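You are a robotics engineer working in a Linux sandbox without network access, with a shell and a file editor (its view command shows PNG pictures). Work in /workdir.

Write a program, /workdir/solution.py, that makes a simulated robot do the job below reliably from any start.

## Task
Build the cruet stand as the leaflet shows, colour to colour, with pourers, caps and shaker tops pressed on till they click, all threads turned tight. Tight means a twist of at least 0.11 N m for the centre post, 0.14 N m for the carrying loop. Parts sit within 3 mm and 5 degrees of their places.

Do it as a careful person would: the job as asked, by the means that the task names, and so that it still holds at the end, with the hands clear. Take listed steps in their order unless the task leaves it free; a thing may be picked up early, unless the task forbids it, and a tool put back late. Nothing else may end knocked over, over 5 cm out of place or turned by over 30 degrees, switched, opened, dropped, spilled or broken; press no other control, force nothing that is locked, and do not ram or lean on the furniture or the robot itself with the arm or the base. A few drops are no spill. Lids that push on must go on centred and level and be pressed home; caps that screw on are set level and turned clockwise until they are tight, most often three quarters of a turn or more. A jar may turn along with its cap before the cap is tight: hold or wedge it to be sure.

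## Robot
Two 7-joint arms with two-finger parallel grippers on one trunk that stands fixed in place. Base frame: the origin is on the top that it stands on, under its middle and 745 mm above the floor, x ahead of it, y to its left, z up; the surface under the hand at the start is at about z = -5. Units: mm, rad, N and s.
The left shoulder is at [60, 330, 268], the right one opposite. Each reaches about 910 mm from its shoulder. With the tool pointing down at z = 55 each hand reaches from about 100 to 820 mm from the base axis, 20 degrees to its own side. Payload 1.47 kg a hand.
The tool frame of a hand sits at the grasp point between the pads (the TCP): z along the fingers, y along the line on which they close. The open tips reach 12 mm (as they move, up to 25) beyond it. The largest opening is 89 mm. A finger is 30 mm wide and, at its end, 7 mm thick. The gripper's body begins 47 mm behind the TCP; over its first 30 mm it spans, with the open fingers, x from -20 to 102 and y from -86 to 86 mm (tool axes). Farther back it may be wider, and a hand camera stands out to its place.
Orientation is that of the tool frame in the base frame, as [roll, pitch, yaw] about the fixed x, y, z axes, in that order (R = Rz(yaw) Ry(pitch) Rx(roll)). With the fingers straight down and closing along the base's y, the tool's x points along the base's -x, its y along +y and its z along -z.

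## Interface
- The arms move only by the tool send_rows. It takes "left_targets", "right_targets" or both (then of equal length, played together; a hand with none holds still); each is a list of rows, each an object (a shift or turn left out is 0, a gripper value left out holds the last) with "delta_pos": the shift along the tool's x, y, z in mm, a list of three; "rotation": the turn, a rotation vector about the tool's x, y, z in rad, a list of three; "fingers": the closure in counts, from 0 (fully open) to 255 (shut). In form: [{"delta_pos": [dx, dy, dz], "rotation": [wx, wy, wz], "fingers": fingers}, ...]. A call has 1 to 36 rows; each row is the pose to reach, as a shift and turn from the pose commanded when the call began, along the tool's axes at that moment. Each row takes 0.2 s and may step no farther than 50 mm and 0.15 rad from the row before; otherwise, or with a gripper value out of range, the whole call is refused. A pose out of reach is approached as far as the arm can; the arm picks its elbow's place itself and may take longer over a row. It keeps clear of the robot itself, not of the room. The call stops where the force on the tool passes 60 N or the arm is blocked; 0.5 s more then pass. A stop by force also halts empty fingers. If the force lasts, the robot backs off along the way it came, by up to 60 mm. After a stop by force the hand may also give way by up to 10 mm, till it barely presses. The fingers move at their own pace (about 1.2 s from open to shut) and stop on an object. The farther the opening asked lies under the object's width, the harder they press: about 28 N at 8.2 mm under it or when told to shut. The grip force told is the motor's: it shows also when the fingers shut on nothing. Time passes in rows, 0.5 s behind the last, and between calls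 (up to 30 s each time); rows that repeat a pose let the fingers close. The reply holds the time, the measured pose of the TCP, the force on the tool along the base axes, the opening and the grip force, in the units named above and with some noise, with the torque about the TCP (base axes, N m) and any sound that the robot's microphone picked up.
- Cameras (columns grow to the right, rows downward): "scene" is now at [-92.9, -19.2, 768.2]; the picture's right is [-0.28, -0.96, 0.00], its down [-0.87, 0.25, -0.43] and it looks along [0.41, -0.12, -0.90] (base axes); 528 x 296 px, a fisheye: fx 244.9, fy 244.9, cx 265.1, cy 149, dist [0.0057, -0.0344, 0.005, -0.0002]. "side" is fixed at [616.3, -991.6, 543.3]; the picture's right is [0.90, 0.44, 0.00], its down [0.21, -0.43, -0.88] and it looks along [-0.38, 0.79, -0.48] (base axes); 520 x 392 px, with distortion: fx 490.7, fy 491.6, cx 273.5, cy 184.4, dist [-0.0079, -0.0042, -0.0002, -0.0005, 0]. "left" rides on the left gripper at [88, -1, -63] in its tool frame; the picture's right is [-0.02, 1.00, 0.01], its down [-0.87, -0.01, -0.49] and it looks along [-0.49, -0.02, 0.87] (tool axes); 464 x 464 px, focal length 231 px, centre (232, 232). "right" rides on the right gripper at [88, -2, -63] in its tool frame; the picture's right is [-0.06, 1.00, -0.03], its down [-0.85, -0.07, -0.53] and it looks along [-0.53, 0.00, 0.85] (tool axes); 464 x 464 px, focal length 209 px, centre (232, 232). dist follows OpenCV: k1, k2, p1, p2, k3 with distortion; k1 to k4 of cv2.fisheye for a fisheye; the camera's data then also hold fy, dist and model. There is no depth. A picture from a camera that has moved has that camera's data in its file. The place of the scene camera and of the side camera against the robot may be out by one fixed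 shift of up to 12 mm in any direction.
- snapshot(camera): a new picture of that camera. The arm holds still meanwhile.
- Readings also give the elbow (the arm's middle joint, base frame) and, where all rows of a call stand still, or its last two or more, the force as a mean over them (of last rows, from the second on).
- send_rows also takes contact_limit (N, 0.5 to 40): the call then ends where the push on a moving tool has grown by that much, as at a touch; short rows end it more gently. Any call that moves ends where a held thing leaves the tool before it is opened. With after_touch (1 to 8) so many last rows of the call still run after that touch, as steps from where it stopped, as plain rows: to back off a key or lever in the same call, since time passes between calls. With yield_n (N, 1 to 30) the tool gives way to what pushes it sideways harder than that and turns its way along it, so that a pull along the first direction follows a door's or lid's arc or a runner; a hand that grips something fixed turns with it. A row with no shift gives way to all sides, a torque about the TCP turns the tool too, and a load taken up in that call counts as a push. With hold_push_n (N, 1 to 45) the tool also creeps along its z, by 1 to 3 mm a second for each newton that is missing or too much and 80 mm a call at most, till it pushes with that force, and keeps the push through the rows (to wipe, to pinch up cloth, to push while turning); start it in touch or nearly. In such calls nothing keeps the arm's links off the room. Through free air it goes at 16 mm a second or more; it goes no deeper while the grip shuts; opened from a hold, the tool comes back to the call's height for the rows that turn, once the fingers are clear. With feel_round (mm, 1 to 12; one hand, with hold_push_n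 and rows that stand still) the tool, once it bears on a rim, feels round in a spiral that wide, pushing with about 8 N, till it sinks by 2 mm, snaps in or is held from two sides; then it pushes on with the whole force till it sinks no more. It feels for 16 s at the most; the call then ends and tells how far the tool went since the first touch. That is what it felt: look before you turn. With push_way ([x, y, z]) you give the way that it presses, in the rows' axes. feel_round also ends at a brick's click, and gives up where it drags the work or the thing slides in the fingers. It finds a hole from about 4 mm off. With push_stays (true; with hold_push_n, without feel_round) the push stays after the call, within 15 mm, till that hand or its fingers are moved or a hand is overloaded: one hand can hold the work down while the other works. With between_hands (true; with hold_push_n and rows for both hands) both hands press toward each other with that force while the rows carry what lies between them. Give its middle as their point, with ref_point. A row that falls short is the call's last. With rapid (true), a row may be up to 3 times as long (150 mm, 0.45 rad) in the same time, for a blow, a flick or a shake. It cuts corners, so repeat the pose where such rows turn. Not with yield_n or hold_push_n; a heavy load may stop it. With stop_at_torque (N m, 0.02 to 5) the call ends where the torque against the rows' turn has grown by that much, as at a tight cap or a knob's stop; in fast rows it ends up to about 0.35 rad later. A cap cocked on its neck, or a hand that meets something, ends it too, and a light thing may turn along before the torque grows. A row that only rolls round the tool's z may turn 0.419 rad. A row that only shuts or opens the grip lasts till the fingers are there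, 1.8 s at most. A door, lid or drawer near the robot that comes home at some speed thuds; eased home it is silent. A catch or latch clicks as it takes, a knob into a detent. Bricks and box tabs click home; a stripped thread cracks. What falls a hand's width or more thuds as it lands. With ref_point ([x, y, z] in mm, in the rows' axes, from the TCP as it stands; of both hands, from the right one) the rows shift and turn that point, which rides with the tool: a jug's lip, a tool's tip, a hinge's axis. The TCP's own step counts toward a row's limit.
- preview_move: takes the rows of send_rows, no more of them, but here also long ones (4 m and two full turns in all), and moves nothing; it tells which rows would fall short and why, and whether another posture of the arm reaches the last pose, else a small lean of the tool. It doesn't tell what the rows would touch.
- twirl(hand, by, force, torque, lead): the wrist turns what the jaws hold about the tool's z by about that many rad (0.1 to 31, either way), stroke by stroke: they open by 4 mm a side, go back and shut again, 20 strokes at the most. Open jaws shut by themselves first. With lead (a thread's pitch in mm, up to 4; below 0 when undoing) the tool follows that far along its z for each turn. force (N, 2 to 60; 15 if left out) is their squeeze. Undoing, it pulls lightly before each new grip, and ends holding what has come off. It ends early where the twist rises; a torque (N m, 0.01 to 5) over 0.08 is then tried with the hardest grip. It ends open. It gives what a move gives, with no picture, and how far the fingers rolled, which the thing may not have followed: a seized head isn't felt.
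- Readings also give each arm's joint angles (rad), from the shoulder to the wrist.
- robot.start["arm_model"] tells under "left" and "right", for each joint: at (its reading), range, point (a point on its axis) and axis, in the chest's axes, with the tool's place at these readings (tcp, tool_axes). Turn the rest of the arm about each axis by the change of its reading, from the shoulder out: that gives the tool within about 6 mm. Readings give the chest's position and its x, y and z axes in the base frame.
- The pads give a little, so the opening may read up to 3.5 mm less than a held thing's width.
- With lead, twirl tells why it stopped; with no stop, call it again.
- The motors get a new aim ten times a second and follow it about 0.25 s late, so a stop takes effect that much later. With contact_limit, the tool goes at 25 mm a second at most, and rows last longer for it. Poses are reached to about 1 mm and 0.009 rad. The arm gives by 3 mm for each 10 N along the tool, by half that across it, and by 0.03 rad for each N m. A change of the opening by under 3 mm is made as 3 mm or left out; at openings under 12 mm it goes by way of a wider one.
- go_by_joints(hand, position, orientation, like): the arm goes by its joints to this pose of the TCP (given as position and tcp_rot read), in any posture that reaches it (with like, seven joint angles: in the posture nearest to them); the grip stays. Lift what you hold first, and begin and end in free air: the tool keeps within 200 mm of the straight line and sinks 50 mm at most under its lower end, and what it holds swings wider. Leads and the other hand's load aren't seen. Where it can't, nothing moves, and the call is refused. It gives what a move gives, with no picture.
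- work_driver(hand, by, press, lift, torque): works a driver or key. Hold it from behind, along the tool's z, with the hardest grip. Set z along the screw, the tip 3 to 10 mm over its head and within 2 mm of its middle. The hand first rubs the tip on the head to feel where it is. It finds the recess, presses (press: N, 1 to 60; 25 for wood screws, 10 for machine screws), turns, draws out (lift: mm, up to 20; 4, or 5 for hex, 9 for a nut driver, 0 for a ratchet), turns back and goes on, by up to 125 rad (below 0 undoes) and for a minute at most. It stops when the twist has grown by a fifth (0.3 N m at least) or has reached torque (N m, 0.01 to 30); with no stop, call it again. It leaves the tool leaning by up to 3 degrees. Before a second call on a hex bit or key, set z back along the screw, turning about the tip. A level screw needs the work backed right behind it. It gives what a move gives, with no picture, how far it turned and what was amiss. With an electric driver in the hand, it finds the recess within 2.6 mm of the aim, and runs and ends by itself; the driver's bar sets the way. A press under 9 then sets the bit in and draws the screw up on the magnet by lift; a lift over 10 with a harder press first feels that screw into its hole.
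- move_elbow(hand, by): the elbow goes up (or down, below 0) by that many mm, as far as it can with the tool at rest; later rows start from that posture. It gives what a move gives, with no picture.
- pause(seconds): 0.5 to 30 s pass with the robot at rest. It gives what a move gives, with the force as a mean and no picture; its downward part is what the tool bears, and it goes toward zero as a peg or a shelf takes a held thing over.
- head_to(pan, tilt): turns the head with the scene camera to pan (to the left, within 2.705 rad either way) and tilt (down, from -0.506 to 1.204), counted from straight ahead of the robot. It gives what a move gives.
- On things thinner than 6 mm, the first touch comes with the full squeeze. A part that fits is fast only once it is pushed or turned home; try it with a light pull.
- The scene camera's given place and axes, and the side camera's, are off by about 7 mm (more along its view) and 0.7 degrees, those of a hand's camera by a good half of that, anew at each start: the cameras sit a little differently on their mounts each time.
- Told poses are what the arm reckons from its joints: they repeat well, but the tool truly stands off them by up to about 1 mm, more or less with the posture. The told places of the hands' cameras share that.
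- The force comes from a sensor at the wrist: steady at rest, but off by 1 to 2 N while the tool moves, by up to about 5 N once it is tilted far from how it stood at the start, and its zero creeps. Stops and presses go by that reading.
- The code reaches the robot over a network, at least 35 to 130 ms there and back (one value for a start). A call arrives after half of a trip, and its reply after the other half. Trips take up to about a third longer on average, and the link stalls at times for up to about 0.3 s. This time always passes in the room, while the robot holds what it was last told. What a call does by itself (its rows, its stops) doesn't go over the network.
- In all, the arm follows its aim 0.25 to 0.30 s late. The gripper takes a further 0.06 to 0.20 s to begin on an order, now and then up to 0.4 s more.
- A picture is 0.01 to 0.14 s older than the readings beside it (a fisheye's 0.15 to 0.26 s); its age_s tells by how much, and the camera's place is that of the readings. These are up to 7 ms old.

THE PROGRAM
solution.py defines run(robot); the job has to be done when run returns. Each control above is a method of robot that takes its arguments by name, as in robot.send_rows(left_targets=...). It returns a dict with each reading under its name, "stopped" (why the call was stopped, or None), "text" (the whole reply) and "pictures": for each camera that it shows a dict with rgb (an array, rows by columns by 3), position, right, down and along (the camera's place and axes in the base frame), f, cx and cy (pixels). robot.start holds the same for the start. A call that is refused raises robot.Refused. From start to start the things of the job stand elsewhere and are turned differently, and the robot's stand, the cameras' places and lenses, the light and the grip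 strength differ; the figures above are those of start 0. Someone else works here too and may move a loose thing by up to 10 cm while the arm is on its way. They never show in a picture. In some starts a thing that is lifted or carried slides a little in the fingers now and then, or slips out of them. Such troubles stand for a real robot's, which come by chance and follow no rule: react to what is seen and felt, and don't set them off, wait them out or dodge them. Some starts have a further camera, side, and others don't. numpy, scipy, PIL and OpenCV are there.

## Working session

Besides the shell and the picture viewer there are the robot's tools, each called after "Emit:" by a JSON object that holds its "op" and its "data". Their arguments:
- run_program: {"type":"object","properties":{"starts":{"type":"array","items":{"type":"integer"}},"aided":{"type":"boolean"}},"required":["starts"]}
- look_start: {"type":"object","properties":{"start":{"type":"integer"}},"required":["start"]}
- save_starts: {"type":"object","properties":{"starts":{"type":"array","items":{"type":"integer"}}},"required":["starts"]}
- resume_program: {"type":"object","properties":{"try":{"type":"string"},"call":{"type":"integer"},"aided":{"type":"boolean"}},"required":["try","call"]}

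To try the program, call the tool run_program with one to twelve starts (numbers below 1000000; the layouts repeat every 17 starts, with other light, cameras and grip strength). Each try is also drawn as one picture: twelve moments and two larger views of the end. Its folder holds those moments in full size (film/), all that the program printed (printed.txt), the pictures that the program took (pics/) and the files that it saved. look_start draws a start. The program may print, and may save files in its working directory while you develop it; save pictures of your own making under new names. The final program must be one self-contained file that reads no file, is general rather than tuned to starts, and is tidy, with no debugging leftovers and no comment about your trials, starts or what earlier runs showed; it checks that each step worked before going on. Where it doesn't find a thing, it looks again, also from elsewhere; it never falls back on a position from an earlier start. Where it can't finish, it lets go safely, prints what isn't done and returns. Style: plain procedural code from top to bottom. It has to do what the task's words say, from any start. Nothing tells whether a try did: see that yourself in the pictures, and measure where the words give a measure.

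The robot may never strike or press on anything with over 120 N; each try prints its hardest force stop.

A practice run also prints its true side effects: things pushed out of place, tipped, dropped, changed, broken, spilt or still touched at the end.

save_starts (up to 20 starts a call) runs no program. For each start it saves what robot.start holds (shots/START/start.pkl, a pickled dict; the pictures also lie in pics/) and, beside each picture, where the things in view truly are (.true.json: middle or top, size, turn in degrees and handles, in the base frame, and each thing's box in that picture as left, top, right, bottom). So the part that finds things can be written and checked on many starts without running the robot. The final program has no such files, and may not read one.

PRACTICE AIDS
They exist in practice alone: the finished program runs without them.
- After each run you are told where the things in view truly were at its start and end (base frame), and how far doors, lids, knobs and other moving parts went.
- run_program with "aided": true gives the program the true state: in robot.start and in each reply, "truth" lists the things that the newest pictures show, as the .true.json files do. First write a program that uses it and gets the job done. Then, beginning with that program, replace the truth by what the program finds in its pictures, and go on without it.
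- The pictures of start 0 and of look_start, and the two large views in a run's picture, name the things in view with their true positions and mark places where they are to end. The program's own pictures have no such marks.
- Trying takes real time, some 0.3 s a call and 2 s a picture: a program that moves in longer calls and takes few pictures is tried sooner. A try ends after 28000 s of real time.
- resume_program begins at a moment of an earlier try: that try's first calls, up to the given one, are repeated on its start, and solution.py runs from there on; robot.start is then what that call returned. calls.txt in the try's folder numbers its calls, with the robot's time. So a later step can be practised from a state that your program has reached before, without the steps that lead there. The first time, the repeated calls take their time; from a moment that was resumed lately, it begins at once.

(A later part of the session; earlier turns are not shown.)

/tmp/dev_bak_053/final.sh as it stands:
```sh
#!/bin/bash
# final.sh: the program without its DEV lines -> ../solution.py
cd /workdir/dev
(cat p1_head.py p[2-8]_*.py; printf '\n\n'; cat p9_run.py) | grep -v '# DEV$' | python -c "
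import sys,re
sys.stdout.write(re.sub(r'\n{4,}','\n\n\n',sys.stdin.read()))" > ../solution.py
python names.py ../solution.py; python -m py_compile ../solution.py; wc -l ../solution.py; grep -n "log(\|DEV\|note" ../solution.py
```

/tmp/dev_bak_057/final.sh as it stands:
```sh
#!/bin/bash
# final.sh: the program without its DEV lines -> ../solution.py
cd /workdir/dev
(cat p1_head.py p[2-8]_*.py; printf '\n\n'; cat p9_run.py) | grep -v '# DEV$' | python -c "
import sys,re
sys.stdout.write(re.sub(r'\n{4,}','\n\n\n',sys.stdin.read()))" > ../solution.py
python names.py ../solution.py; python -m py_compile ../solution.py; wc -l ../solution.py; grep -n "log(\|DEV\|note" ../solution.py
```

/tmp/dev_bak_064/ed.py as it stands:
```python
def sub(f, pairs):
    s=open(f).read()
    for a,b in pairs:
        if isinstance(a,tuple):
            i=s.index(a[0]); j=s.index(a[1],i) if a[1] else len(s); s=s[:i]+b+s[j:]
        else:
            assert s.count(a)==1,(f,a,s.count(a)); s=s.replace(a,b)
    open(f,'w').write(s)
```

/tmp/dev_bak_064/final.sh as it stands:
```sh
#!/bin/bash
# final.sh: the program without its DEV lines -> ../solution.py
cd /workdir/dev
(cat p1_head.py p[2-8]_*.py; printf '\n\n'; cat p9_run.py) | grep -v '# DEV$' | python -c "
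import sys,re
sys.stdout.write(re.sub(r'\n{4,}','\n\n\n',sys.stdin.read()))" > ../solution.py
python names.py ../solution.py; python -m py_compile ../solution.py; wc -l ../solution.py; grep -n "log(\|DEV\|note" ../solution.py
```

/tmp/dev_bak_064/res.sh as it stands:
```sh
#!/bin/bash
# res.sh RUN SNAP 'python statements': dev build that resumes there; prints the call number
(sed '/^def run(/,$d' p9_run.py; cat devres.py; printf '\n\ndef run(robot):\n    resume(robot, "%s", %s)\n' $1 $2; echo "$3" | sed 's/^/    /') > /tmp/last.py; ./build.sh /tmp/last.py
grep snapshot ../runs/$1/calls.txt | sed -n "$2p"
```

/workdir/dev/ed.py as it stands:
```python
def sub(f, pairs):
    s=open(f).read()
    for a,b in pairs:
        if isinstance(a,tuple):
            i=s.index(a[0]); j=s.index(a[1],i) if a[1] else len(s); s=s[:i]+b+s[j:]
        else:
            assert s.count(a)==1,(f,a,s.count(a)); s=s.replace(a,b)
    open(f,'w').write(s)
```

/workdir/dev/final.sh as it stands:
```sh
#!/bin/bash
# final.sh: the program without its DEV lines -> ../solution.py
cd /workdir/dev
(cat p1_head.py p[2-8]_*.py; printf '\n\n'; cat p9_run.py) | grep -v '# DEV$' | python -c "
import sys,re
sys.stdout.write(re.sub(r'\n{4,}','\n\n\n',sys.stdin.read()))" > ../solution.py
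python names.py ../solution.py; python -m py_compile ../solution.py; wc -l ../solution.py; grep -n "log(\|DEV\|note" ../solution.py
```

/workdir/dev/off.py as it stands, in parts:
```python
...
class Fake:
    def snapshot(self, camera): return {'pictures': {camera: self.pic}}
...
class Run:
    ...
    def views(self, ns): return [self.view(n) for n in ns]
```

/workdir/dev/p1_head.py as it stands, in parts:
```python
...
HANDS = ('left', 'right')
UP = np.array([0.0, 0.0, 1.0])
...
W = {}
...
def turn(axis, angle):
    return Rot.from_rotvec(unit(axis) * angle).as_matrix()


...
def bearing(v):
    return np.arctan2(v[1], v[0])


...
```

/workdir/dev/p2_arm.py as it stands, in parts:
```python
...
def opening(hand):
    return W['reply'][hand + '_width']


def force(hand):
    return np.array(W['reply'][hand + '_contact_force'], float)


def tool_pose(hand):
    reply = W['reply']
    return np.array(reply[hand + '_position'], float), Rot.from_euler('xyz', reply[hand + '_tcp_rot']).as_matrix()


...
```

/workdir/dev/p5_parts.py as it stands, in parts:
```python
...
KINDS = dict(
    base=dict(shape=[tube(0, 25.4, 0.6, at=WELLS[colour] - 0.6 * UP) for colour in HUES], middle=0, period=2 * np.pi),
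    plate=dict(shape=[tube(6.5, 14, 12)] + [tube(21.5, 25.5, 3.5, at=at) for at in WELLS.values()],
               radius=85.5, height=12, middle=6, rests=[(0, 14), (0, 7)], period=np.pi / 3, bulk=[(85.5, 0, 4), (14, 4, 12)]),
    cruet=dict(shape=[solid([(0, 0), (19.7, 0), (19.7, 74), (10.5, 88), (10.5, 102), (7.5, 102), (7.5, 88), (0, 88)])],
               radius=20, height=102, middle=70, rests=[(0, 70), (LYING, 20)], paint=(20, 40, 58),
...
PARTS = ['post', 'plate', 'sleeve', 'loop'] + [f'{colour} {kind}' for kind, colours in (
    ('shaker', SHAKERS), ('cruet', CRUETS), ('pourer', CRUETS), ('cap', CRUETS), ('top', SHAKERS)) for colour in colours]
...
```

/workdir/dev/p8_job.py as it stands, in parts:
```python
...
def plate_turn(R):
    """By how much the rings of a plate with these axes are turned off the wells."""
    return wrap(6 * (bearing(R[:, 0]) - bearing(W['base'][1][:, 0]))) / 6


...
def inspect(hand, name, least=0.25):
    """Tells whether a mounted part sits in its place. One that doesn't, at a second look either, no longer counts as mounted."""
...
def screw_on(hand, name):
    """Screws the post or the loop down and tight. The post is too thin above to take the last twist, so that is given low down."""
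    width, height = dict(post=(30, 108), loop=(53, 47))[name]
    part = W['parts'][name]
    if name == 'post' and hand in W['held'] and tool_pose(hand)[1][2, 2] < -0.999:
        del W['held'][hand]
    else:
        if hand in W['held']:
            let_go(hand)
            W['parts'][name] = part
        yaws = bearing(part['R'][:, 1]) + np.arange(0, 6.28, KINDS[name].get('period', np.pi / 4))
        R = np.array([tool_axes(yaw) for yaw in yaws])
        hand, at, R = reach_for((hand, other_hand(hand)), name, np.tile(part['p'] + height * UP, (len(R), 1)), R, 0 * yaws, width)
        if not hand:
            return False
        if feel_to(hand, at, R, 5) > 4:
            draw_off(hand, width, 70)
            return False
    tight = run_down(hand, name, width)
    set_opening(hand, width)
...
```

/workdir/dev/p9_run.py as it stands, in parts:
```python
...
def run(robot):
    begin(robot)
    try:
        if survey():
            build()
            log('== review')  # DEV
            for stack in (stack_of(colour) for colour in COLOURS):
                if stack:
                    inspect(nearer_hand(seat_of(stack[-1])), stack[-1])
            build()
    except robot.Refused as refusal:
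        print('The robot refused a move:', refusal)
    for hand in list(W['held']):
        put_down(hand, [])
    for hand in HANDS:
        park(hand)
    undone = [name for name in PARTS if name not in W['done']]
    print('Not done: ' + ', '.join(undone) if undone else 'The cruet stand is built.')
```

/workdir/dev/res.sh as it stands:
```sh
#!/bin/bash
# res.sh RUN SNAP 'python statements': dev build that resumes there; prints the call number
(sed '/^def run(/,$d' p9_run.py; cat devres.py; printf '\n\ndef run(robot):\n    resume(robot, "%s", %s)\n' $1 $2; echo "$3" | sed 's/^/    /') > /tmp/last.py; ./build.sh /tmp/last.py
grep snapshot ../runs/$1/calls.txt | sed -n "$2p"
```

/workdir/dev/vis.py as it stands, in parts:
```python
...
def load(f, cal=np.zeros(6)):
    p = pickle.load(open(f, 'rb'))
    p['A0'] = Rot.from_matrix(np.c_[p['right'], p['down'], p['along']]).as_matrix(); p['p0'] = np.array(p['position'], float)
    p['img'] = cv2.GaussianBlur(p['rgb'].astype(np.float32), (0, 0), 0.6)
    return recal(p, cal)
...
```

```bash
cd /workdir; sed -n 245,266p runs/065_start506/calls.txt | cut -c1-260; cat /tmp/exp0.py; sed -n '/^def run(/,$p' /tmp/last.py; grep -n "def let_go" -A32 dev/p7_grip.py; grep -n "def draw_off" -A14 dev/p*.py
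```

```text
245 429.7 s go_by_joints
246 429.9 s snapshot
247 430.8 s send_rows
248 432.4 s send_rows
249 433.5 s send_rows
250 434.4 s send_rows
251 435.2 s send_rows
252 436.9 s send_rows
253 438.0 s send_rows
254 439.2 s send_rows
255 440.1 s send_rows
256 441.1 s send_rows
257 441.3 s snapshot
258 442.6 s send_rows
259 444.3 s go_by_joints
260 445.9 s go_by_joints
261 447.9 s send_rows
262 448.8 s go_by_joints
263 450.6 s send_rows
264 454.7 s send_rows
265 456.6 s send_rows
266 460.5 s go_by_joints
def report(tag):
    t = W['reply'].get('truth') or []
    print(tag, 'turn %.1f' % np.degrees(plate_turn(W['parts']['plate']['R'])), 'base', W['base'][0], '%.1f' % np.degrees(bearing(W['base'][1][:, 0])), [(x['name'][-5:], x['yaw'], x['tilt']) for x in t if any(k in str(x.get('name')) for k in ('post', 'loop', 'plate', 'sleeve'))])
    log('EXP', tag)
def grip_turn(angles, push):
    plate = W['parts']['plate']; hand = 'left'
    yaws = np.tile(bearing(plate['R'][:, 0]) + np.arange(6) * np.pi / 3, 2)
    R = np.array([tool_axes(yaw, tilt) for yaw, tilt in zip(yaws, np.repeat([-0.25, -0.4], 6))])
    tips = np.r_[plate['p'][:2], seat_of('plate')[2] - 6] + [49 * heading(yaw) for yaw in yaws]
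    hand, at, R = reach_for((hand, other_hand(hand)), 'plate', tips - tip_reach(29) * R[:, :, 2], R, np.repeat([0, 2], 6), 42)
    if not hand: print('no hand'); return
    if feel_to(hand, at, R, 4) < 2:
        def about(): return W['reply'][hand + '_wrist_torque'][2] + np.cross(tool_pose(hand)[0] - plate['p'], force(hand))[2] / 1000
        idle = about(); felt = []
        set_opening(hand, 0); felt.append(about() - idle)
        for angle in angles:
            down = -W['aim'][hand][1][2]
            rows = [dict(rotation=(down * angle * (k + 1) / 2).tolist()) for k in range(2)]
            take_reply(hand, W['robot'].send_rows(**{hand + '_targets': rows}, hold_push_n=push, push_way=down.tolist(), ref_point=((plate['p'] - tool_pose(hand)[0]) @ tool_pose(hand)[1]).tolist()), None)
            felt.append(about() - idle)
        print('   opening', opening(hand), 'torques', np.array(felt))
    draw_off(hand, 47, 35)
    look_at_stand(hand, 'plate')
for h in HANDS: W['aim'][h] = tool_pose(h); W['trail'][h] = []
W['base'] = (np.array([312.38, 275.62, W['base'][0][2]]), W['base'][1])
inspect('left', 'loop'); report('start')
def run(robot):
    resume(robot, "066_start506", 63)
    def report(tag):
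        t = W['reply'].get('truth') or []
        print(tag, 'turn %.1f' % np.degrees(plate_turn(W['parts']['plate']['R'])), 'base', W['base'][0], '%.1f' % np.degrees(bearing(W['base'][1][:, 0])), [(x['name'][-5:], x['yaw'], x['tilt']) for x in t if any(k in str(x.get('name')) for k in ('post', 'loop', 'plate', 'sleeve'))])
        log('EXP', tag)
    def yaws_now(hand):
        r = W['robot'].snapshot(camera='scene'); t = r.get('truth') or []
        d = {x['name'][-5:]: x['yaw'] for x in t if any(k in x['name'] for k in ('post', 'loop', 'plate', 'sleeve'))}
        if len(d) < 4:
            t = W['robot'].snapshot(camera=hand).get('truth') or []
            d.update({x['name'][-5:]: x['yaw'] for x in t if any(k in x['name'] for k in ('post', 'loop', 'plate', 'sleeve'))})
        return d
    for h in HANDS: W['aim'][h] = tool_pose(h); W['trail'][h] = []
    plain = take_reply
    def told(hand, reply, aim):
        r = plain(hand, reply, aim)
        print(tool_pose(hand)[0], '%.0f' % np.degrees(bearing(tool_pose(hand)[1][:, 0])), 'w', opening(hand), 'F', force(hand), 'T', reply[hand + '_wrist_torque'], *yaws_now(hand).values())
        return r
    globals()['take_reply'] = told
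    print(run_down('left', 'loop', 53), run_down('left', 'loop', 53))
400:def let_go(hand):
401-    """Leaves the held part where it is. If it is seen to come along with the fingers, it is set back and they open wider."""
402-    (p, R), (at, axes) = held_pose(hand), tool_pose(hand)
403-    grip = W['held'].pop(hand)
404-    kind = kind_of(grip['name'])
405-    W['parts'][grip['name']] = dict(p=p, R=R)
406-    middles = grid(middle_of(grip['name']), 3, 3, 1).reshape(-1, 3)
407-    for wider in (0, 6, 12):
408-        if wider:
409-            feel_to(hand, at, axes, 4)
410-        draw_off(hand, grip['width'] + dict(cap=14, plate=18).get(kind, 8) + wider, way_back(kind))
411-        views = [snap(hand)]
412-        stays, clings = (match(kind, middles + shift, R, views).max() for shift in (0, tool_pose(hand)[0] - at))
413-        log('NOTE clings' if clings > stays else 'left', kind, stays, clings)  # DEV
414-        if clings < max(stays + 0.1, 0.38 if kind in SMALL else 0.25):
415-            break
416-
417-
418-def put_down(hand, goals, rise=30):
419-    """Sets the held part down at the best of the goals, or else under the hand. One that has slipped out is noted as lost."""
420-    goal = bring(hand, goals, rise) if goals and holds(hand) else None
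421-    if holds(hand):
422-        p, R = tool_for(hand, *goal) if goal else (ground(tool_pose(hand)[0]), tool_pose(hand)[1])
423-        feel_to(hand, p - UP, R, 4, 3.0)
424-        let_go(hand)
425-    else:
426-        p, R = held_pose(hand)
427-        W['parts'][W['held'].pop(hand)['name']] = dict(p=ground(p), R=np.eye(3), lost=True)
dev/p7_grip.py:392:def draw_off(hand, width, way):
dev/p7_grip.py-393-    """Opens the fingers, lifts them off whatever they rest on, and draws them back."""
dev/p7_grip.py-394-    set_opening(hand, width)
dev/p7_grip.py-395-    p, R = W['aim'][hand]
dev/p7_grip.py-396-    slide(hand, p + 3 * UP)
dev/p7_grip.py-397-    slide(hand, p + 3 * UP - way * R[:, 2], step=20)
dev/p7_grip.py-398-
dev/p7_grip.py-399-
dev/p7_grip.py-400-def let_go(hand):
dev/p7_grip.py-401-    """Leaves the held part where it is. If it is seen to come along with the fingers, it is set back and they open wider."""
dev/p7_grip.py-402-    (p, R), (at, axes) = held_pose(hand), tool_pose(hand)
dev/p7_grip.py-403-    grip = W['held'].pop(hand)
dev/p7_grip.py-404-    kind = kind_of(grip['name'])
dev/p7_grip.py-405-    W['parts'][grip['name']] = dict(p=p, R=R)
dev/p7_grip.py-406-    middles = grid(middle_of(grip['name']), 3, 3, 1).reshape(-1, 3)
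```

```bash
cd /workdir; grep -n "loop" dev/p[1-7]_*.py | cut -c1-220; cat dev/devres.py; grep -n "def set_opening" -A16 dev/p2_arm.py; grep -n "def feel_to" -A22 dev/p2_arm.py; grep -n "def swing_to" -A22 dev/p2_arm.py; grep -n "def slide" -A22 dev/p2_arm.py;  grep -n "def take_reply" -A22 dev/p2_arm.py
```

```text
dev/p5_parts.py:26:    loop=dict(shape=[tube(0, 13, 14), solid([(18 + 2.4 * np.cos(a), 2.4 + 2.4 * np.sin(a)) for a in np.arange(8) * np.pi / 4],
dev/p5_parts.py:38:PARTS = ['post', 'plate', 'sleeve', 'loop'] + [f'{colour} {kind}' for kind, colours in (
dev/p6_survey.py:191:        for kind in ('plate', 'shaker', 'cruet', 'top', 'cap', 'loop', 'pourer', 'post', 'sleeve'):
dev/p7_grip.py:11:             loop=(10, 26, 3.5, {-45: 0.3, -52: 0, -60: 0, -68: 1.5, -76: 4}),
dev/p7_grip.py:19:    """A part that lies is taken less deep. A loop that stands is taken by its ring, as the ground leaves no room beside its hub."""
dev/p7_grip.py:23:    return RING_GRIP if name == 'loop' else GRIPS[kind_of(name)]
dev/p7_grip.py:41:    return 35 if kind == 'loop' else max(35, KINDS[kind]['height'] - height + depth + 14)
dev/p7_grip.py:85:            # A part that lies low is held by the pads' lower corners. They have to miss the loop's ring and a cruet's shoulder.
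dev/p7_grip.py:86:            aside = 11.5 * np.sign(lean) if kind == 'loop' and abs(lean) > 30 else 14 * R[2, 0] * R[2, 2] * by_corners
dev/p7_grip.py:186:    drops, period = (1, 4, 7, 11) if kind_of(name) in SMALL + ('plate', 'loop') else (1,), info.get('period', np.pi / 12)
dev/p7_grip.py:208:    tilt = 0.2 if loose or kind in ('plate', 'pourer', 'loop') else 0.002
dev/p7_grip.py:271:    views = look_round(hand, middle, distance, 2 + (kind in ('post', 'loop', 'cap')) - len(views), [name], views=views)
def resume(robot, d, n):
    f = open(f'/workdir/runs/{d}/views.pkl', 'rb')
    for i in range(n): m = _pickle.load(f)
    class R0: start = _pickle.load(open('/workdir/shots/0/start.pkl', 'rb'))
    begin(R0); W.update(m['state']); W['robot'] = robot; W['leaflet'] = W.pop('fixtures', W['leaflet'])
    if 'left_position' in robot.start: W['reply'] = robot.start
220:def set_opening(hand, width):
221-    if abs(opening(hand) - width) < 1.5:
222-        return
223-    counts = int(np.clip(round(255 * (1 - width / 89.0)), 0, 255))
224-    take_reply(hand, W['robot'].send_rows(**{hand + '_targets': [dict(fingers=counts)]}), W['aim'][hand])
225-
226-
227-def clearance(hand, q, balls, blocks):
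228-    """The free space of an arm and its hand in each of some postures."""
229-    tcp, axes = forward(hand, q)[:2]
230-    return np.minimum(tool_gaps(tcp, axes, balls, blocks).min(1), 15 + posture_gaps(hand, q, blocks, joints(other_hand(hand))))
231-
232-
233-def leg_cost(hand, q0, q1, balls, blocks, first, last, margin):
234-    """What a straight way in the joints costs beyond its time. On a route's first and last leg, a gap may open from a narrow end."""
235-    q = np.linspace(q0, q1, int(np.abs(q1 - q0).max() / 0.04) + 4)
236-    gap, opened = clearance(hand, q, balls, blocks), 2.0 * np.arange(len(q)) - 4
209:def feel_to(hand, p, R, limit, step=5.0):
210-    """Moves the tool in a straight line till it bears on something. Gives how far it stays short."""
211-    way, short = unit(p - W['aim'][hand][0]), np.inf
212-    for _ in range(6):
213-        stopped = slide(hand, p, R, step, contact_limit=limit)['stopped']
214-        before, short = short, (p - tool_pose(hand)[0]) @ way
215-        if not stopped or before - short < 1:
216-            break
217-    return short
218-
219-
220-def set_opening(hand, width):
221-    if abs(opening(hand) - width) < 1.5:
222-        return
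223-    counts = int(np.clip(round(255 * (1 - width / 89.0)), 0, 255))
224-    take_reply(hand, W['robot'].send_rows(**{hand + '_targets': [dict(fingers=counts)]}), W['aim'][hand])
225-
226-
227-def clearance(hand, q, balls, blocks):
228-    """The free space of an arm and its hand in each of some postures."""
229-    tcp, axes = forward(hand, q)[:2]
230-    return np.minimum(tool_gaps(tcp, axes, balls, blocks).min(1), 15 + posture_gaps(hand, q, blocks, joints(other_hand(hand))))
231-
276:def swing_to(hand, q):
277-    """One straight way in the joints, in pieces short enough for the robot to take it as it is."""
278-    way = np.linspace(joints(hand), q, 21)
279-    tcp, axes = forward(hand, way)[:2]
280-    bulge = np.linalg.norm(tcp - np.linspace(tcp[0], tcp[-1], 21), axis=1).max()
281-    tips_load = hand in W['held'] and (axes[:, 2] @ axes[0, 2]).min() < np.cos(0.65)
282-    if bulge > 150 or tips_load or tcp[:, 2].min() < min(tcp[0, 2], tcp[-1, 2]) - 35:
283-        return swing_to(hand, way[10]) and swing_to(hand, q)
284-    try:
285-        reply = W['robot'].go_by_joints(hand=hand, position=tcp[-1].tolist(), like=q.tolist(),
286-                                        orientation=Rot.from_matrix(axes[-1]).as_euler('xyz').tolist())
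287-    except W['robot'].Refused:
288-        log('refused', hand, q, joints(hand), _sys.exc_info()[1])  # DEV
289-        return False
290-    W['trail'][hand] = [way[0]] + W['trail'][hand][:5]
291-    return not take_reply(hand, reply, (tcp[-1], axes[-1]))['stopped']
292-
293-
294-def travel(hand, q):
295-    """Takes the arm to a posture on the cheapest route that keeps it, and what it holds, clear of all else."""
296-    blocks, q0 = obstacles(), joints(hand)
297-    balls = np.vstack([hand_balls(opening(hand)), held_balls(hand)])
298-    rest = np.r_[W['park'][hand][:6], (q0[6] + q[6]) / 2]
201:def slide(hand, p, R=None, step=40.0, swing=0.14, **options):
202-    """Moves the tool in a straight line."""
203-    R = W['aim'][hand][1] if R is None else R
204-    step = max(step, np.linalg.norm(p - W['aim'][hand][0]) / 35)
205-    rows = rows_along(hand, [(p, R)], step, swing)
206-    return take_reply(hand, W['robot'].send_rows(**{hand + '_targets': rows}, **options), (np.array(p), R))
207-
208-
209-def feel_to(hand, p, R, limit, step=5.0):
210-    """Moves the tool in a straight line till it bears on something. Gives how far it stays short."""
211-    way, short = unit(p - W['aim'][hand][0]), np.inf
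212-    for _ in range(6):
213-        stopped = slide(hand, p, R, step, contact_limit=limit)['stopped']
214-        before, short = short, (p - tool_pose(hand)[0]) @ way
215-        if not stopped or before - short < 1:
216-            break
217-    return short
218-
219-
220-def set_opening(hand, width):
221-    if abs(opening(hand) - width) < 1.5:
222-        return
223-    counts = int(np.clip(round(255 * (1 - width / 89.0)), 0, 255))
178:def take_reply(hand, reply, aim):
179-    """Keeps the readings, and the pose that the next rows count from."""
180-    W['reply'] = reply
181-    W['clicked'] |= any(line.startswith('heard') and ('snap' in line or 'click' in line) for line in reply['text'].split('\n'))
182-    W['aim'][hand] = tool_pose(hand) if aim is None or reply['stopped'] or 'out of reach' in reply['text'] else aim
183-    log_reply(hand, reply, aim)  # DEV
184-    return reply
185-
186-
187-def rows_along(hand, poses, step, swing=0.14):
188-    """Rows that lead through the poses in straight lines."""
189-    p0, R0 = W['aim'][hand]
190-    rows, (p1, R1) = [], (p0, R0)
191-    for p, R in poses:
192-        w = Rot.from_matrix(R1.T @ R).as_rotvec()
193-        count = int(max(1, np.ceil(np.linalg.norm(p - p1) / step), np.ceil(np.linalg.norm(w) / swing)))
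194-        for t in np.arange(1, count + 1) / count:
195-            rotation = Rot.from_matrix(R0.T @ R1) * Rot.from_rotvec(t * w)
196-            rows.append(dict(delta_pos=(R0.T @ (p1 + t * (p - p1) - p0)).tolist(), rotation=rotation.as_rotvec().tolist()))
197-        p1, R1 = p, R
198-    return rows
199-
200-
```

```bash
cd /workdir; cat dev/devlog.py; cat dev/u3.py; ls runs | awk -F_ '{print $1}' | uniq -c | tr '\n' ' '; ls runs/049_start150; du -sh runs; df -h /workdir | tail -1
```

```text
import time as _time, sys as _sys, pickle as _pickle, copy as _copy  # DEV
np.set_printoptions(suppress=True, linewidth=250, precision=2)  # DEV
_LOG = {'n': 0, 't0': _time.time()}  # DEV


def log(*a):  # DEV
    if 'f' not in _LOG:  # DEV
        _LOG['f'] = open('log.txt', 'w')  # DEV
    a = [round(float(x), 2) if isinstance(x, (float, np.floating)) else x for x in a]  # DEV
    print('[%.1f %d]' % (W.get('reply', {}).get('t', 0), _time.time() - _LOG['t0']), *a, file=_LOG['f'], flush=True)  # DEV


def log_reply(hand, r, aim):  # DEV
    skip = ('t:', 'left_', 'right_', 'chest', 'head ', 'stops so far', 'left joints allow', 'right joints allow')  # DEV
    p, R = tool_pose(hand)  # DEV
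    log('   .', hand, p, 'e', None if aim is None else p - aim[0], 'F', force(hand), 'T', np.array(r[hand + '_wrist_torque']), 'w', opening(hand), r[hand + '_grip_force'], *[l for l in r['text'].split('\n') if not l.startswith(skip)])  # DEV


def keep(view, picture, truth=None):  # DEV
    _LOG['n'] += 1  # DEV
    view['n'] = _LOG['n']  # DEV
    state = {k: W[k] for k in W if k not in ('robot', 'reply', 'arm', 'views')}  # DEV
    state['reply'] = {k: v for k, v in W['reply'].items() if k not in ('pictures', 'text', 'arm_model')}  # DEV
    with open('views.pkl', 'ab') as f:  # DEV
        _pickle.dump(dict(hand=view['hand'], picture={k: v for k, v in picture.items() if k != 'rgb'}, state=state, truth=truth), f)  # DEV
    log('   snap', _LOG['n'], view['hand'])  # DEV
import glob,re,numpy as np
for f in sorted(glob.glob('/workdir/runs/0[3-6]*/log.txt')):
    base=None; step=None; out=[]; lean=None
    for l in open(f):
        w=l.split()
        if len(w)>3 and w[2]=='==':
            step=' '.join(w[3:-1])
        if len(w)>4 and w[2]=='grip' and w[3]=='loop' and step=='loop' and l.rstrip().endswith(')'): lean=w[5]
        if len(w)>3 and w[2]=='base' and step:
            try: base=float(w[-1])
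            except: pass
        if len(w)>3 and w[2]=='plate' and base is not None and step in('sleeve','loop','orange shaker'):
            out.append('%s %.1f'%(step[:2],(float(w[-1])-base+30)%60-30))
    if any(o.startswith('lo') for o in out): print(f.split('/')[-2],lean,*out)
      1 003       1 005       1 006       3 007      12 008       1 009       1 010       1 011       1 012       1 013       6 014       1 015       1 016       1 017       1 018       1 019       1 020      10 021       1 022       6 023       1 024       6 025       1 026       8 027      12 028       1 029      12 030      12 031       1 032       1 033       1 034       1 035       1 036       1 037      12 038       1 039       1 040       1 041       1 042       1 043       1 044       1 045       1 046       1 047       1 048      12 049       1 050       1 051      12 052       6 053       8 055       8 057      12 058      10 059       1 060       1 061       1 062       1 063      12 064      12 065       1 066       1 067       1 068       1 069       1 070       1 071       1 072       1 073 calls.txt
film
film.png
log.txt
pics
printed.txt
solution.py
views.pkl
12G	runs
/dev/vda        252G   14G   68G  17% /
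```

```bash
cd /workdir; md5sum solution.py; cat > dev/u5.py <<'EOF'
import glob,pickle,numpy as np
for d in sorted(glob.glob('/workdir/runs/03[018]_*')+glob.glob('/workdir/runs/049_*')):
    try: f=open(d+'/views.pkl','rb')
    except: continue
    out=[]; n=0
    while True:
        try: m=pickle.load(f)
        except Exception: break
        n+=1
        s=m['state']; t=m.get('truth') or []
        y={k:x['yaw'] for x in t for k in ('post','loop','plate','sleeve') if k in x['name']}
        held=any(g['name']=='loop' for g in s.get('held',{}).values())
        if held and 'sleeve' in s['mounted']: last=(n,y)
        if 'loop' in s.get('mounted',[]) and not held:
            R=s['parts']['loop']['R']; b=np.degrees(np.arctan2(R[1,1],R[0,1]))
            out.append((n,round(b),y))
            if len(out)==2: break
    if out:
        n,b,y=out[0]
        e=(y['loop']-b+90)%180-90 if 'loop' in y else None
        print(d.split('/')[-1],'err',e,'| held',last[1].get('post'),last[1].get('plate'),'| let go',y.get('post'),y.get('plate'),'| after',out[-1][2].get('post'),out[-1][2].get('plate'))
EOF
timeout 500 python dev/u5.py
```

```text
cfc29fe97004315906e2370dfc1a66de  solution.py
030_start57 err -23.0 | held -65.0 31.0 | let go -65.0 31.0 | after -65.0 31.0
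030_start59 err -13.0 | held 153.0 -29.0 | let go 153.0 -29.0 | after 153.0 -29.0
030_start60 err -33.0 | held -9.0 -95.0 | let go -9.0 -95.0 | after -9.0 -95.0
030_start63 err -19.0 | held 142.0 -146.0 | let go 142.0 -145.0 | after 142.0 -145.0
030_start65 err -19.0 | held -151.0 -31.0 | let go -151.0 -32.0 | after -151.0 -32.0
030_start67 err -22.0 | held 31.0 -35.0 | let go 31.0 -36.0 | after 31.0 -36.0
030_start69 err -19.0 | held 11.0 34.0 | let go 11.0 33.0 | after 11.0 33.0
030_start70 err -20.0 | held -35.0 -102.0 | let go -35.0 -102.0 | after -35.0 -102.0
030_start72 err -20.0 | held -102.0 -146.0 | let go -103.0 -147.0 | after -103.0 -147.0
030_start75 err -21.0 | held 169.0 -33.0 | let go 169.0 -34.0 | after 169.0 -34.0
030_start78 err -21.0 | held 56.0 34.0 | let go 56.0 34.0 | after 56.0 34.0
030_start81 err -33.0 | held 127.0 155.0 | let go 127.0 154.0 | after 127.0 154.0
031_start100 err -21.0 | held -93.0 -94.0 | let go -96.0 -97.0 | after -96.0 -97.0
031_start102 err -21.0 | held -151.0 -86.0 | let go -151.0 -86.0 | after -151.0 -86.0
031_start103 err -15.0 | held 27.0 34.0 | let go 27.0 33.0 | after 27.0 33.0
031_start105 err -16.0 | held 57.0 34.0 | let go 57.0 34.0 | after 57.0 34.0
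031_start107 err -22.0 | held -127.0 87.0 | let go -127.0 86.0 | after -127.0 86.0
031_start113 err -24.0 | held -159.0 83.0 | let go -159.0 83.0 | after -159.0 83.0
031_start114 err -18.0 | held 142.0 -146.0 | let go 142.0 -146.0 | after 142.0 -146.0
031_start117 err -17.0 | held -96.0 -88.0 | let go -97.0 -88.0 | after -97.0 -88.0
031_start119 err -22.0 | held -151.0 -86.0 | let go -151.0 -86.0 | after -151.0 -86.0
031_start122 err -22.0 | held 42.0 90.0 | let go 42.0 90.0 | after 42.0 90.0
031_start124 err -20.0 | held -127.0 87.0 | let go -127.0 85.0 | after -127.0 85.0
031_start130 err -20.0 | held -158.0 22.0 | let go -158.0 22.0 | after -158.0 22.0
038_start117 err -20.0 | held -96.0 -93.0 | let go -96.0 -93.0 | after -96.0 -93.0
038_start122 err -16.0 | held 42.0 91.0 | let go 42.0 91.0 | after 42.0 91.0
038_start140 err -21.0 | held -103.0 -91.0 | let go -103.0 -91.0 | after -103.0 -91.0
038_start141 err -18.0 | held -111.0 87.0 | let go -112.0 87.0 | after -112.0 87.0
038_start142 err -20.0 | held -53.0 31.0 | let go -53.0 31.0 | after -53.0 31.0
038_start143 err -25.0 | held 170.0 -34.0 | let go 170.0 -34.0 | after 170.0 -34.0
038_start144 err -27.0 | held 154.0 92.0 | let go 154.0 91.0 | after 154.0 91.0
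038_start145 err -16.0 | held -10.0 -96.0 | let go -10.0 -96.0 | after -10.0 -96.0
038_start146 err -20.0 | held 71.0 49.0 | let go 71.0 49.0 | after 71.0 49.0
038_start147 err -16.0 | held -129.0 83.0 | let go -129.0 83.0 | after -129.0 83.0
038_start148 err -18.0 | held 142.0 -146.0 | let go 142.0 -146.0 | after 142.0 -146.0
038_start149 err -16.0 | held 19.0 155.0 | let go 19.0 155.0 | after 19.0 155.0
049_start146 err 0.0 | held 61.0 36.0 | let go 60.0 35.0 | after 60.0 35.0
049_start150 err 0.0 | held -164.0 -32.0 | let go -164.0 -32.0 | after -164.0 -32.0
049_start151 err -2.0 | held -96.0 -96.0 | let go -96.0 -96.0 | after -96.0 -96.0
049_start152 err 0.0 | held 26.0 -35.0 | let go 26.0 -35.0 | after 26.0 -36.0
049_start153 err 1.0 | held -148.0 -86.0 | let go -148.0 -86.0 | after -148.0 -86.0
049_start154 err 0.0 | held 24.0 33.0 | let go 24.0 34.0 | after 24.0 34.0
049_start155 err 0.0 | held -36.0 -98.0 | let go -36.0 -98.0 | after -36.0 -99.0
049_start156 err 3.0 | held 49.0 93.0 | let go 48.0 93.0 | after 48.0 92.0
049_start157 err 10.0 | held -104.0 -91.0 | let go -104.0 -91.0 | after -105.0 -91.0
049_start158 err 1.0 | held -120.0 27.0 | let go -120.0 27.0 | after -121.0 27.0
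049_start159 err 0.0 | held -79.0 -29.0 | let go -79.0 -29.0 | after -79.0 -29.0
049_start160 err 0.0 | held 143.0 -33.0 | let go 143.0 -33.0 | after 143.0 -34.0
```

```bash
cd /workdir/dev; python - <<'EOF'
from ed import sub
sub('p8_job.py', [("""        yaws = bearing(part['R'][:, 1]) + np.arange(0, 6.28, KINDS[name].get('period', np.pi / 4))
""", """        # The pads turn the loop into line as they shut. That has to be clockwise, as the other way it would undo the post.
        yaws = bearing(part['R'][:, 1]) - 0.42 + np.arange(0, 6.28, KINDS[name].get('period', np.pi / 4))
""")])
sub('p9_run.py', [("""    undone = [name for name in PARTS if name not in W['done']]
""", """    if 'plate' in W['done'] and abs(plate_turn(W['parts']['plate']['R'])) > np.radians(5):
        W['done'].remove('plate')
    undone = [name for name in PARTS if name not in W['done']]
""")])
EOF
cat > /tmp/exp5.py <<'EOF'
def yaws_now(hand):
    t = W['robot'].snapshot(camera='scene').get('truth') or []
    return {k: x['yaw'] for x in t for k in ('post', 'loop', 'plate', 'sleeve') if k in x['name']}
for h in HANDS: W['aim'][h] = tool_pose(h); W['trail'][h] = []
W['held'].clear()
print(W['mounted'], W['done'], W['parts']['loop'], W['base'])
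W['parts']['loop'] = dict(p=np.array([310.2, 276.3, 153.2]), R=turn(UP, np.radians(5 - 90)))
print('start', yaws_now('left'))
plain = set_opening; count = [0]
def told(hand, width):
    plain(hand, width); count[0] += 1
    if count[0] < 7: print('%.0f' % np.degrees(bearing(tool_pose(hand)[1][:, 0])), 'w', opening(hand), 'F', force(hand), yaws_now(hand))
globals()['set_opening'] = told
print(screw_on('left', 'loop'), count, yaws_now('left'))
print(inspect('left', 'loop'), np.degrees(plate_turn(W['parts']['plate']['R'])))
EOF
./res.sh 066_start506 63 "$(cat /tmp/exp5.py)"
```

```text
unused: ['build', 'survey', '_copy']
318 625.4 s snapshot
```

Emit:
{"op": "resume_program", "data": {"try": "065_start506", "call": 256, "aided": true}}

```text
start 506: the program ran to its end; ended at 629 s after 77 calls; force stops 0; side effects: none; picture: runs/074_start506/film.png
truly, at the start (base frame, mm): ring plate middle [442.0, 616.0, 12.0], turned -41.0 degrees; wooden sleeve middle [524.0, 105.0, 44.0], turned -11.0 degrees; soy cruet middle [304.0, 564.0, 50.0], turned -2.0 degrees; vinegar cruet middle [442.0, 101.0, 50.0], turned 89.0 degrees; chilli cruet middle [455.0, 43.0, 50.0], turned -142.0 degrees; sesame cruet middle [507.0, -149.0, 50.0], turned 136.0 degrees; pepper shaker middle [335.0, 44.0, 38.0], turned 61.0 degrees; spice shaker middle [281.0, 708.0, 38.0], turned -162.0 degrees; centre post middle [340.0, 449.0, 71.0], turned 104.0 degrees; carrying loop middle [498.0, 379.0, 8.0], turned 72.0 degrees; black pourer middle [256.0, -165.0, 12.0], turned -158.0 degrees; black spout cap middle [99.0, 565.0, 1.0], turned -172.0 degrees; blue pourer middle [173.0, 453.0, 12.0], turned 93.0 degrees; blue spout cap middle [173.0, -89.0, 1.0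], turned -69.0 degrees; red pourer middle [230.0, 27.0, 12.0], turned 136.0 degrees; red spout cap middle [33.0, 567.0, 1.0], turned -86.0 degrees
truly, at the end (base frame, mm): ring plate middle [312.0, 276.0, 51.0], turned 155.0 degrees; wooden sleeve middle [311.0, 275.0, 102.0], turned 30.0 degrees; soy cruet middle [304.0, 564.0, 50.0], turned -2.0 degrees; vinegar cruet middle [443.0, 101.0, 50.0], turned 89.0 degrees; chilli cruet middle [455.0, 43.0, 50.0], turned -142.0 degrees; sesame cruet middle [507.0, -149.0, 50.0], turned 136.0 degrees; pepper shaker middle [335.0, 44.0, 38.0], turned 61.0 degrees; spice shaker middle [281.0, 708.0, 38.0], turned -162.0 degrees; centre post middle [312.0, 276.0, 83.0], turned 13.0 degrees; carrying loop middle [312.0, 276.0, 175.0], turned -33.0 degrees; black pourer middle [255.0, -163.0, 12.0], turned 118.0 degrees; black spout cap middle [99.0, 565.0, 1.0], turned -172.0 degrees; blue pourer middle [171.0, 453.0, 12.0], turned -177.0 degrees; blue spout cap middle [173.0, -89.0, 1.0], turned -69.0 degrees; red pourer middle [228.0, 25.0, 12.0], turned -129.0 degrees; red spout cap middle [33.0, 567.0, 1.0], turned -86.0 degrees
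['post', 'plate', 'sleeve', 'loop'] ['post', 'plate', 'sleeve', 'loop'] {'p': array([310.93, 275.85, 147.53]), 'R': array([[-0.87,  0.49, -0.  ],
       [-0.49, -0.87, -0.01],
       [-0.01, -0.01,  1.  ]])} (array([311.7 , 276.25,  16.88]), array([[ 1.  , -0.09, -0.  ],
       [ 0.09,  1.  , -0.  ],
       [ 0.  ,  0.  ,  1.  ]]))
start {'plate': 155.0, 'sleeve': 30.0, 'post': 13.0, 'loop': -13.0}
95 w 52.4 F [0.5 0.2 0. ] {'plate': 155.0, 'sleeve': 30.0, 'post': 13.0, 'loop': -13.0}
-19 w 52.4 F [ 0.4  0.6 -0.1] {'plate': 155.0, 'sleeve': 30.0, 'post': 13.0, 'loop': -13.0}
-19 w 7.2 F [-0.5 -0.6  0. ] {'plate': 155.0, 'sleeve': 30.0, 'post': 13.0, 'loop': -19.0}
-149 w 53.2 F [ 0.8  0.8 -0.1] {'plate': 155.0, 'sleeve': 30.0, 'post': 13.0, 'loop': -149.0}
31 w 6.8 F [ 0.4  0.5 -0.2] {'plate': 155.0, 'sleeve': 30.0, 'post': 13.0, 'loop': -149.0}
-149 w 52.8 F [ 0.4  0.8 -0.3] {'plate': 155.0, 'sleeve': 30.0, 'post': 13.0, 'loop': 31.0}
True [30] {'plate': 155.0, 'sleeve': 30.0, 'post': 13.0, 'loop': -33.0}
True -0.41372659865972705
```

```bash
cd /workdir/dev; ./final.sh; diff /tmp/solution_065.py ../solution.py; cp ../solution.py /tmp/solution_075.py; mkdir -p /tmp/dev_bak_075; cp p[1-9]_*.py /tmp/dev_bak_075/; md5sum ../solution.py
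```

```text
unused: []
1976 ../solution.py
1338:                total += sign * facing ** 2 * np.log(uneven.min() / most + 0.01)
1508:    """Sets the held part down at the best of the goals, or else under the hand. One that has slipped out is noted as lost."""
1839c1839,1840
<         yaws = bearing(part['R'][:, 1]) + np.arange(0, 6.28, KINDS[name].get('period', np.pi / 4))
---
>         # The pads turn the loop into line as they shut. That has to be clockwise, as the other way it would undo the post.
>         yaws = bearing(part['R'][:, 1]) - 0.42 + np.arange(0, 6.28, KINDS[name].get('period', np.pi / 4))
1971a1973,1974
>     if 'plate' in W['done'] and abs(plate_turn(W['parts']['plate']['R'])) > np.radians(5):
>         W['done'].remove('plate')
ad73d071aeb94bfe10c14c3f46ed9102  ../solution.py
```

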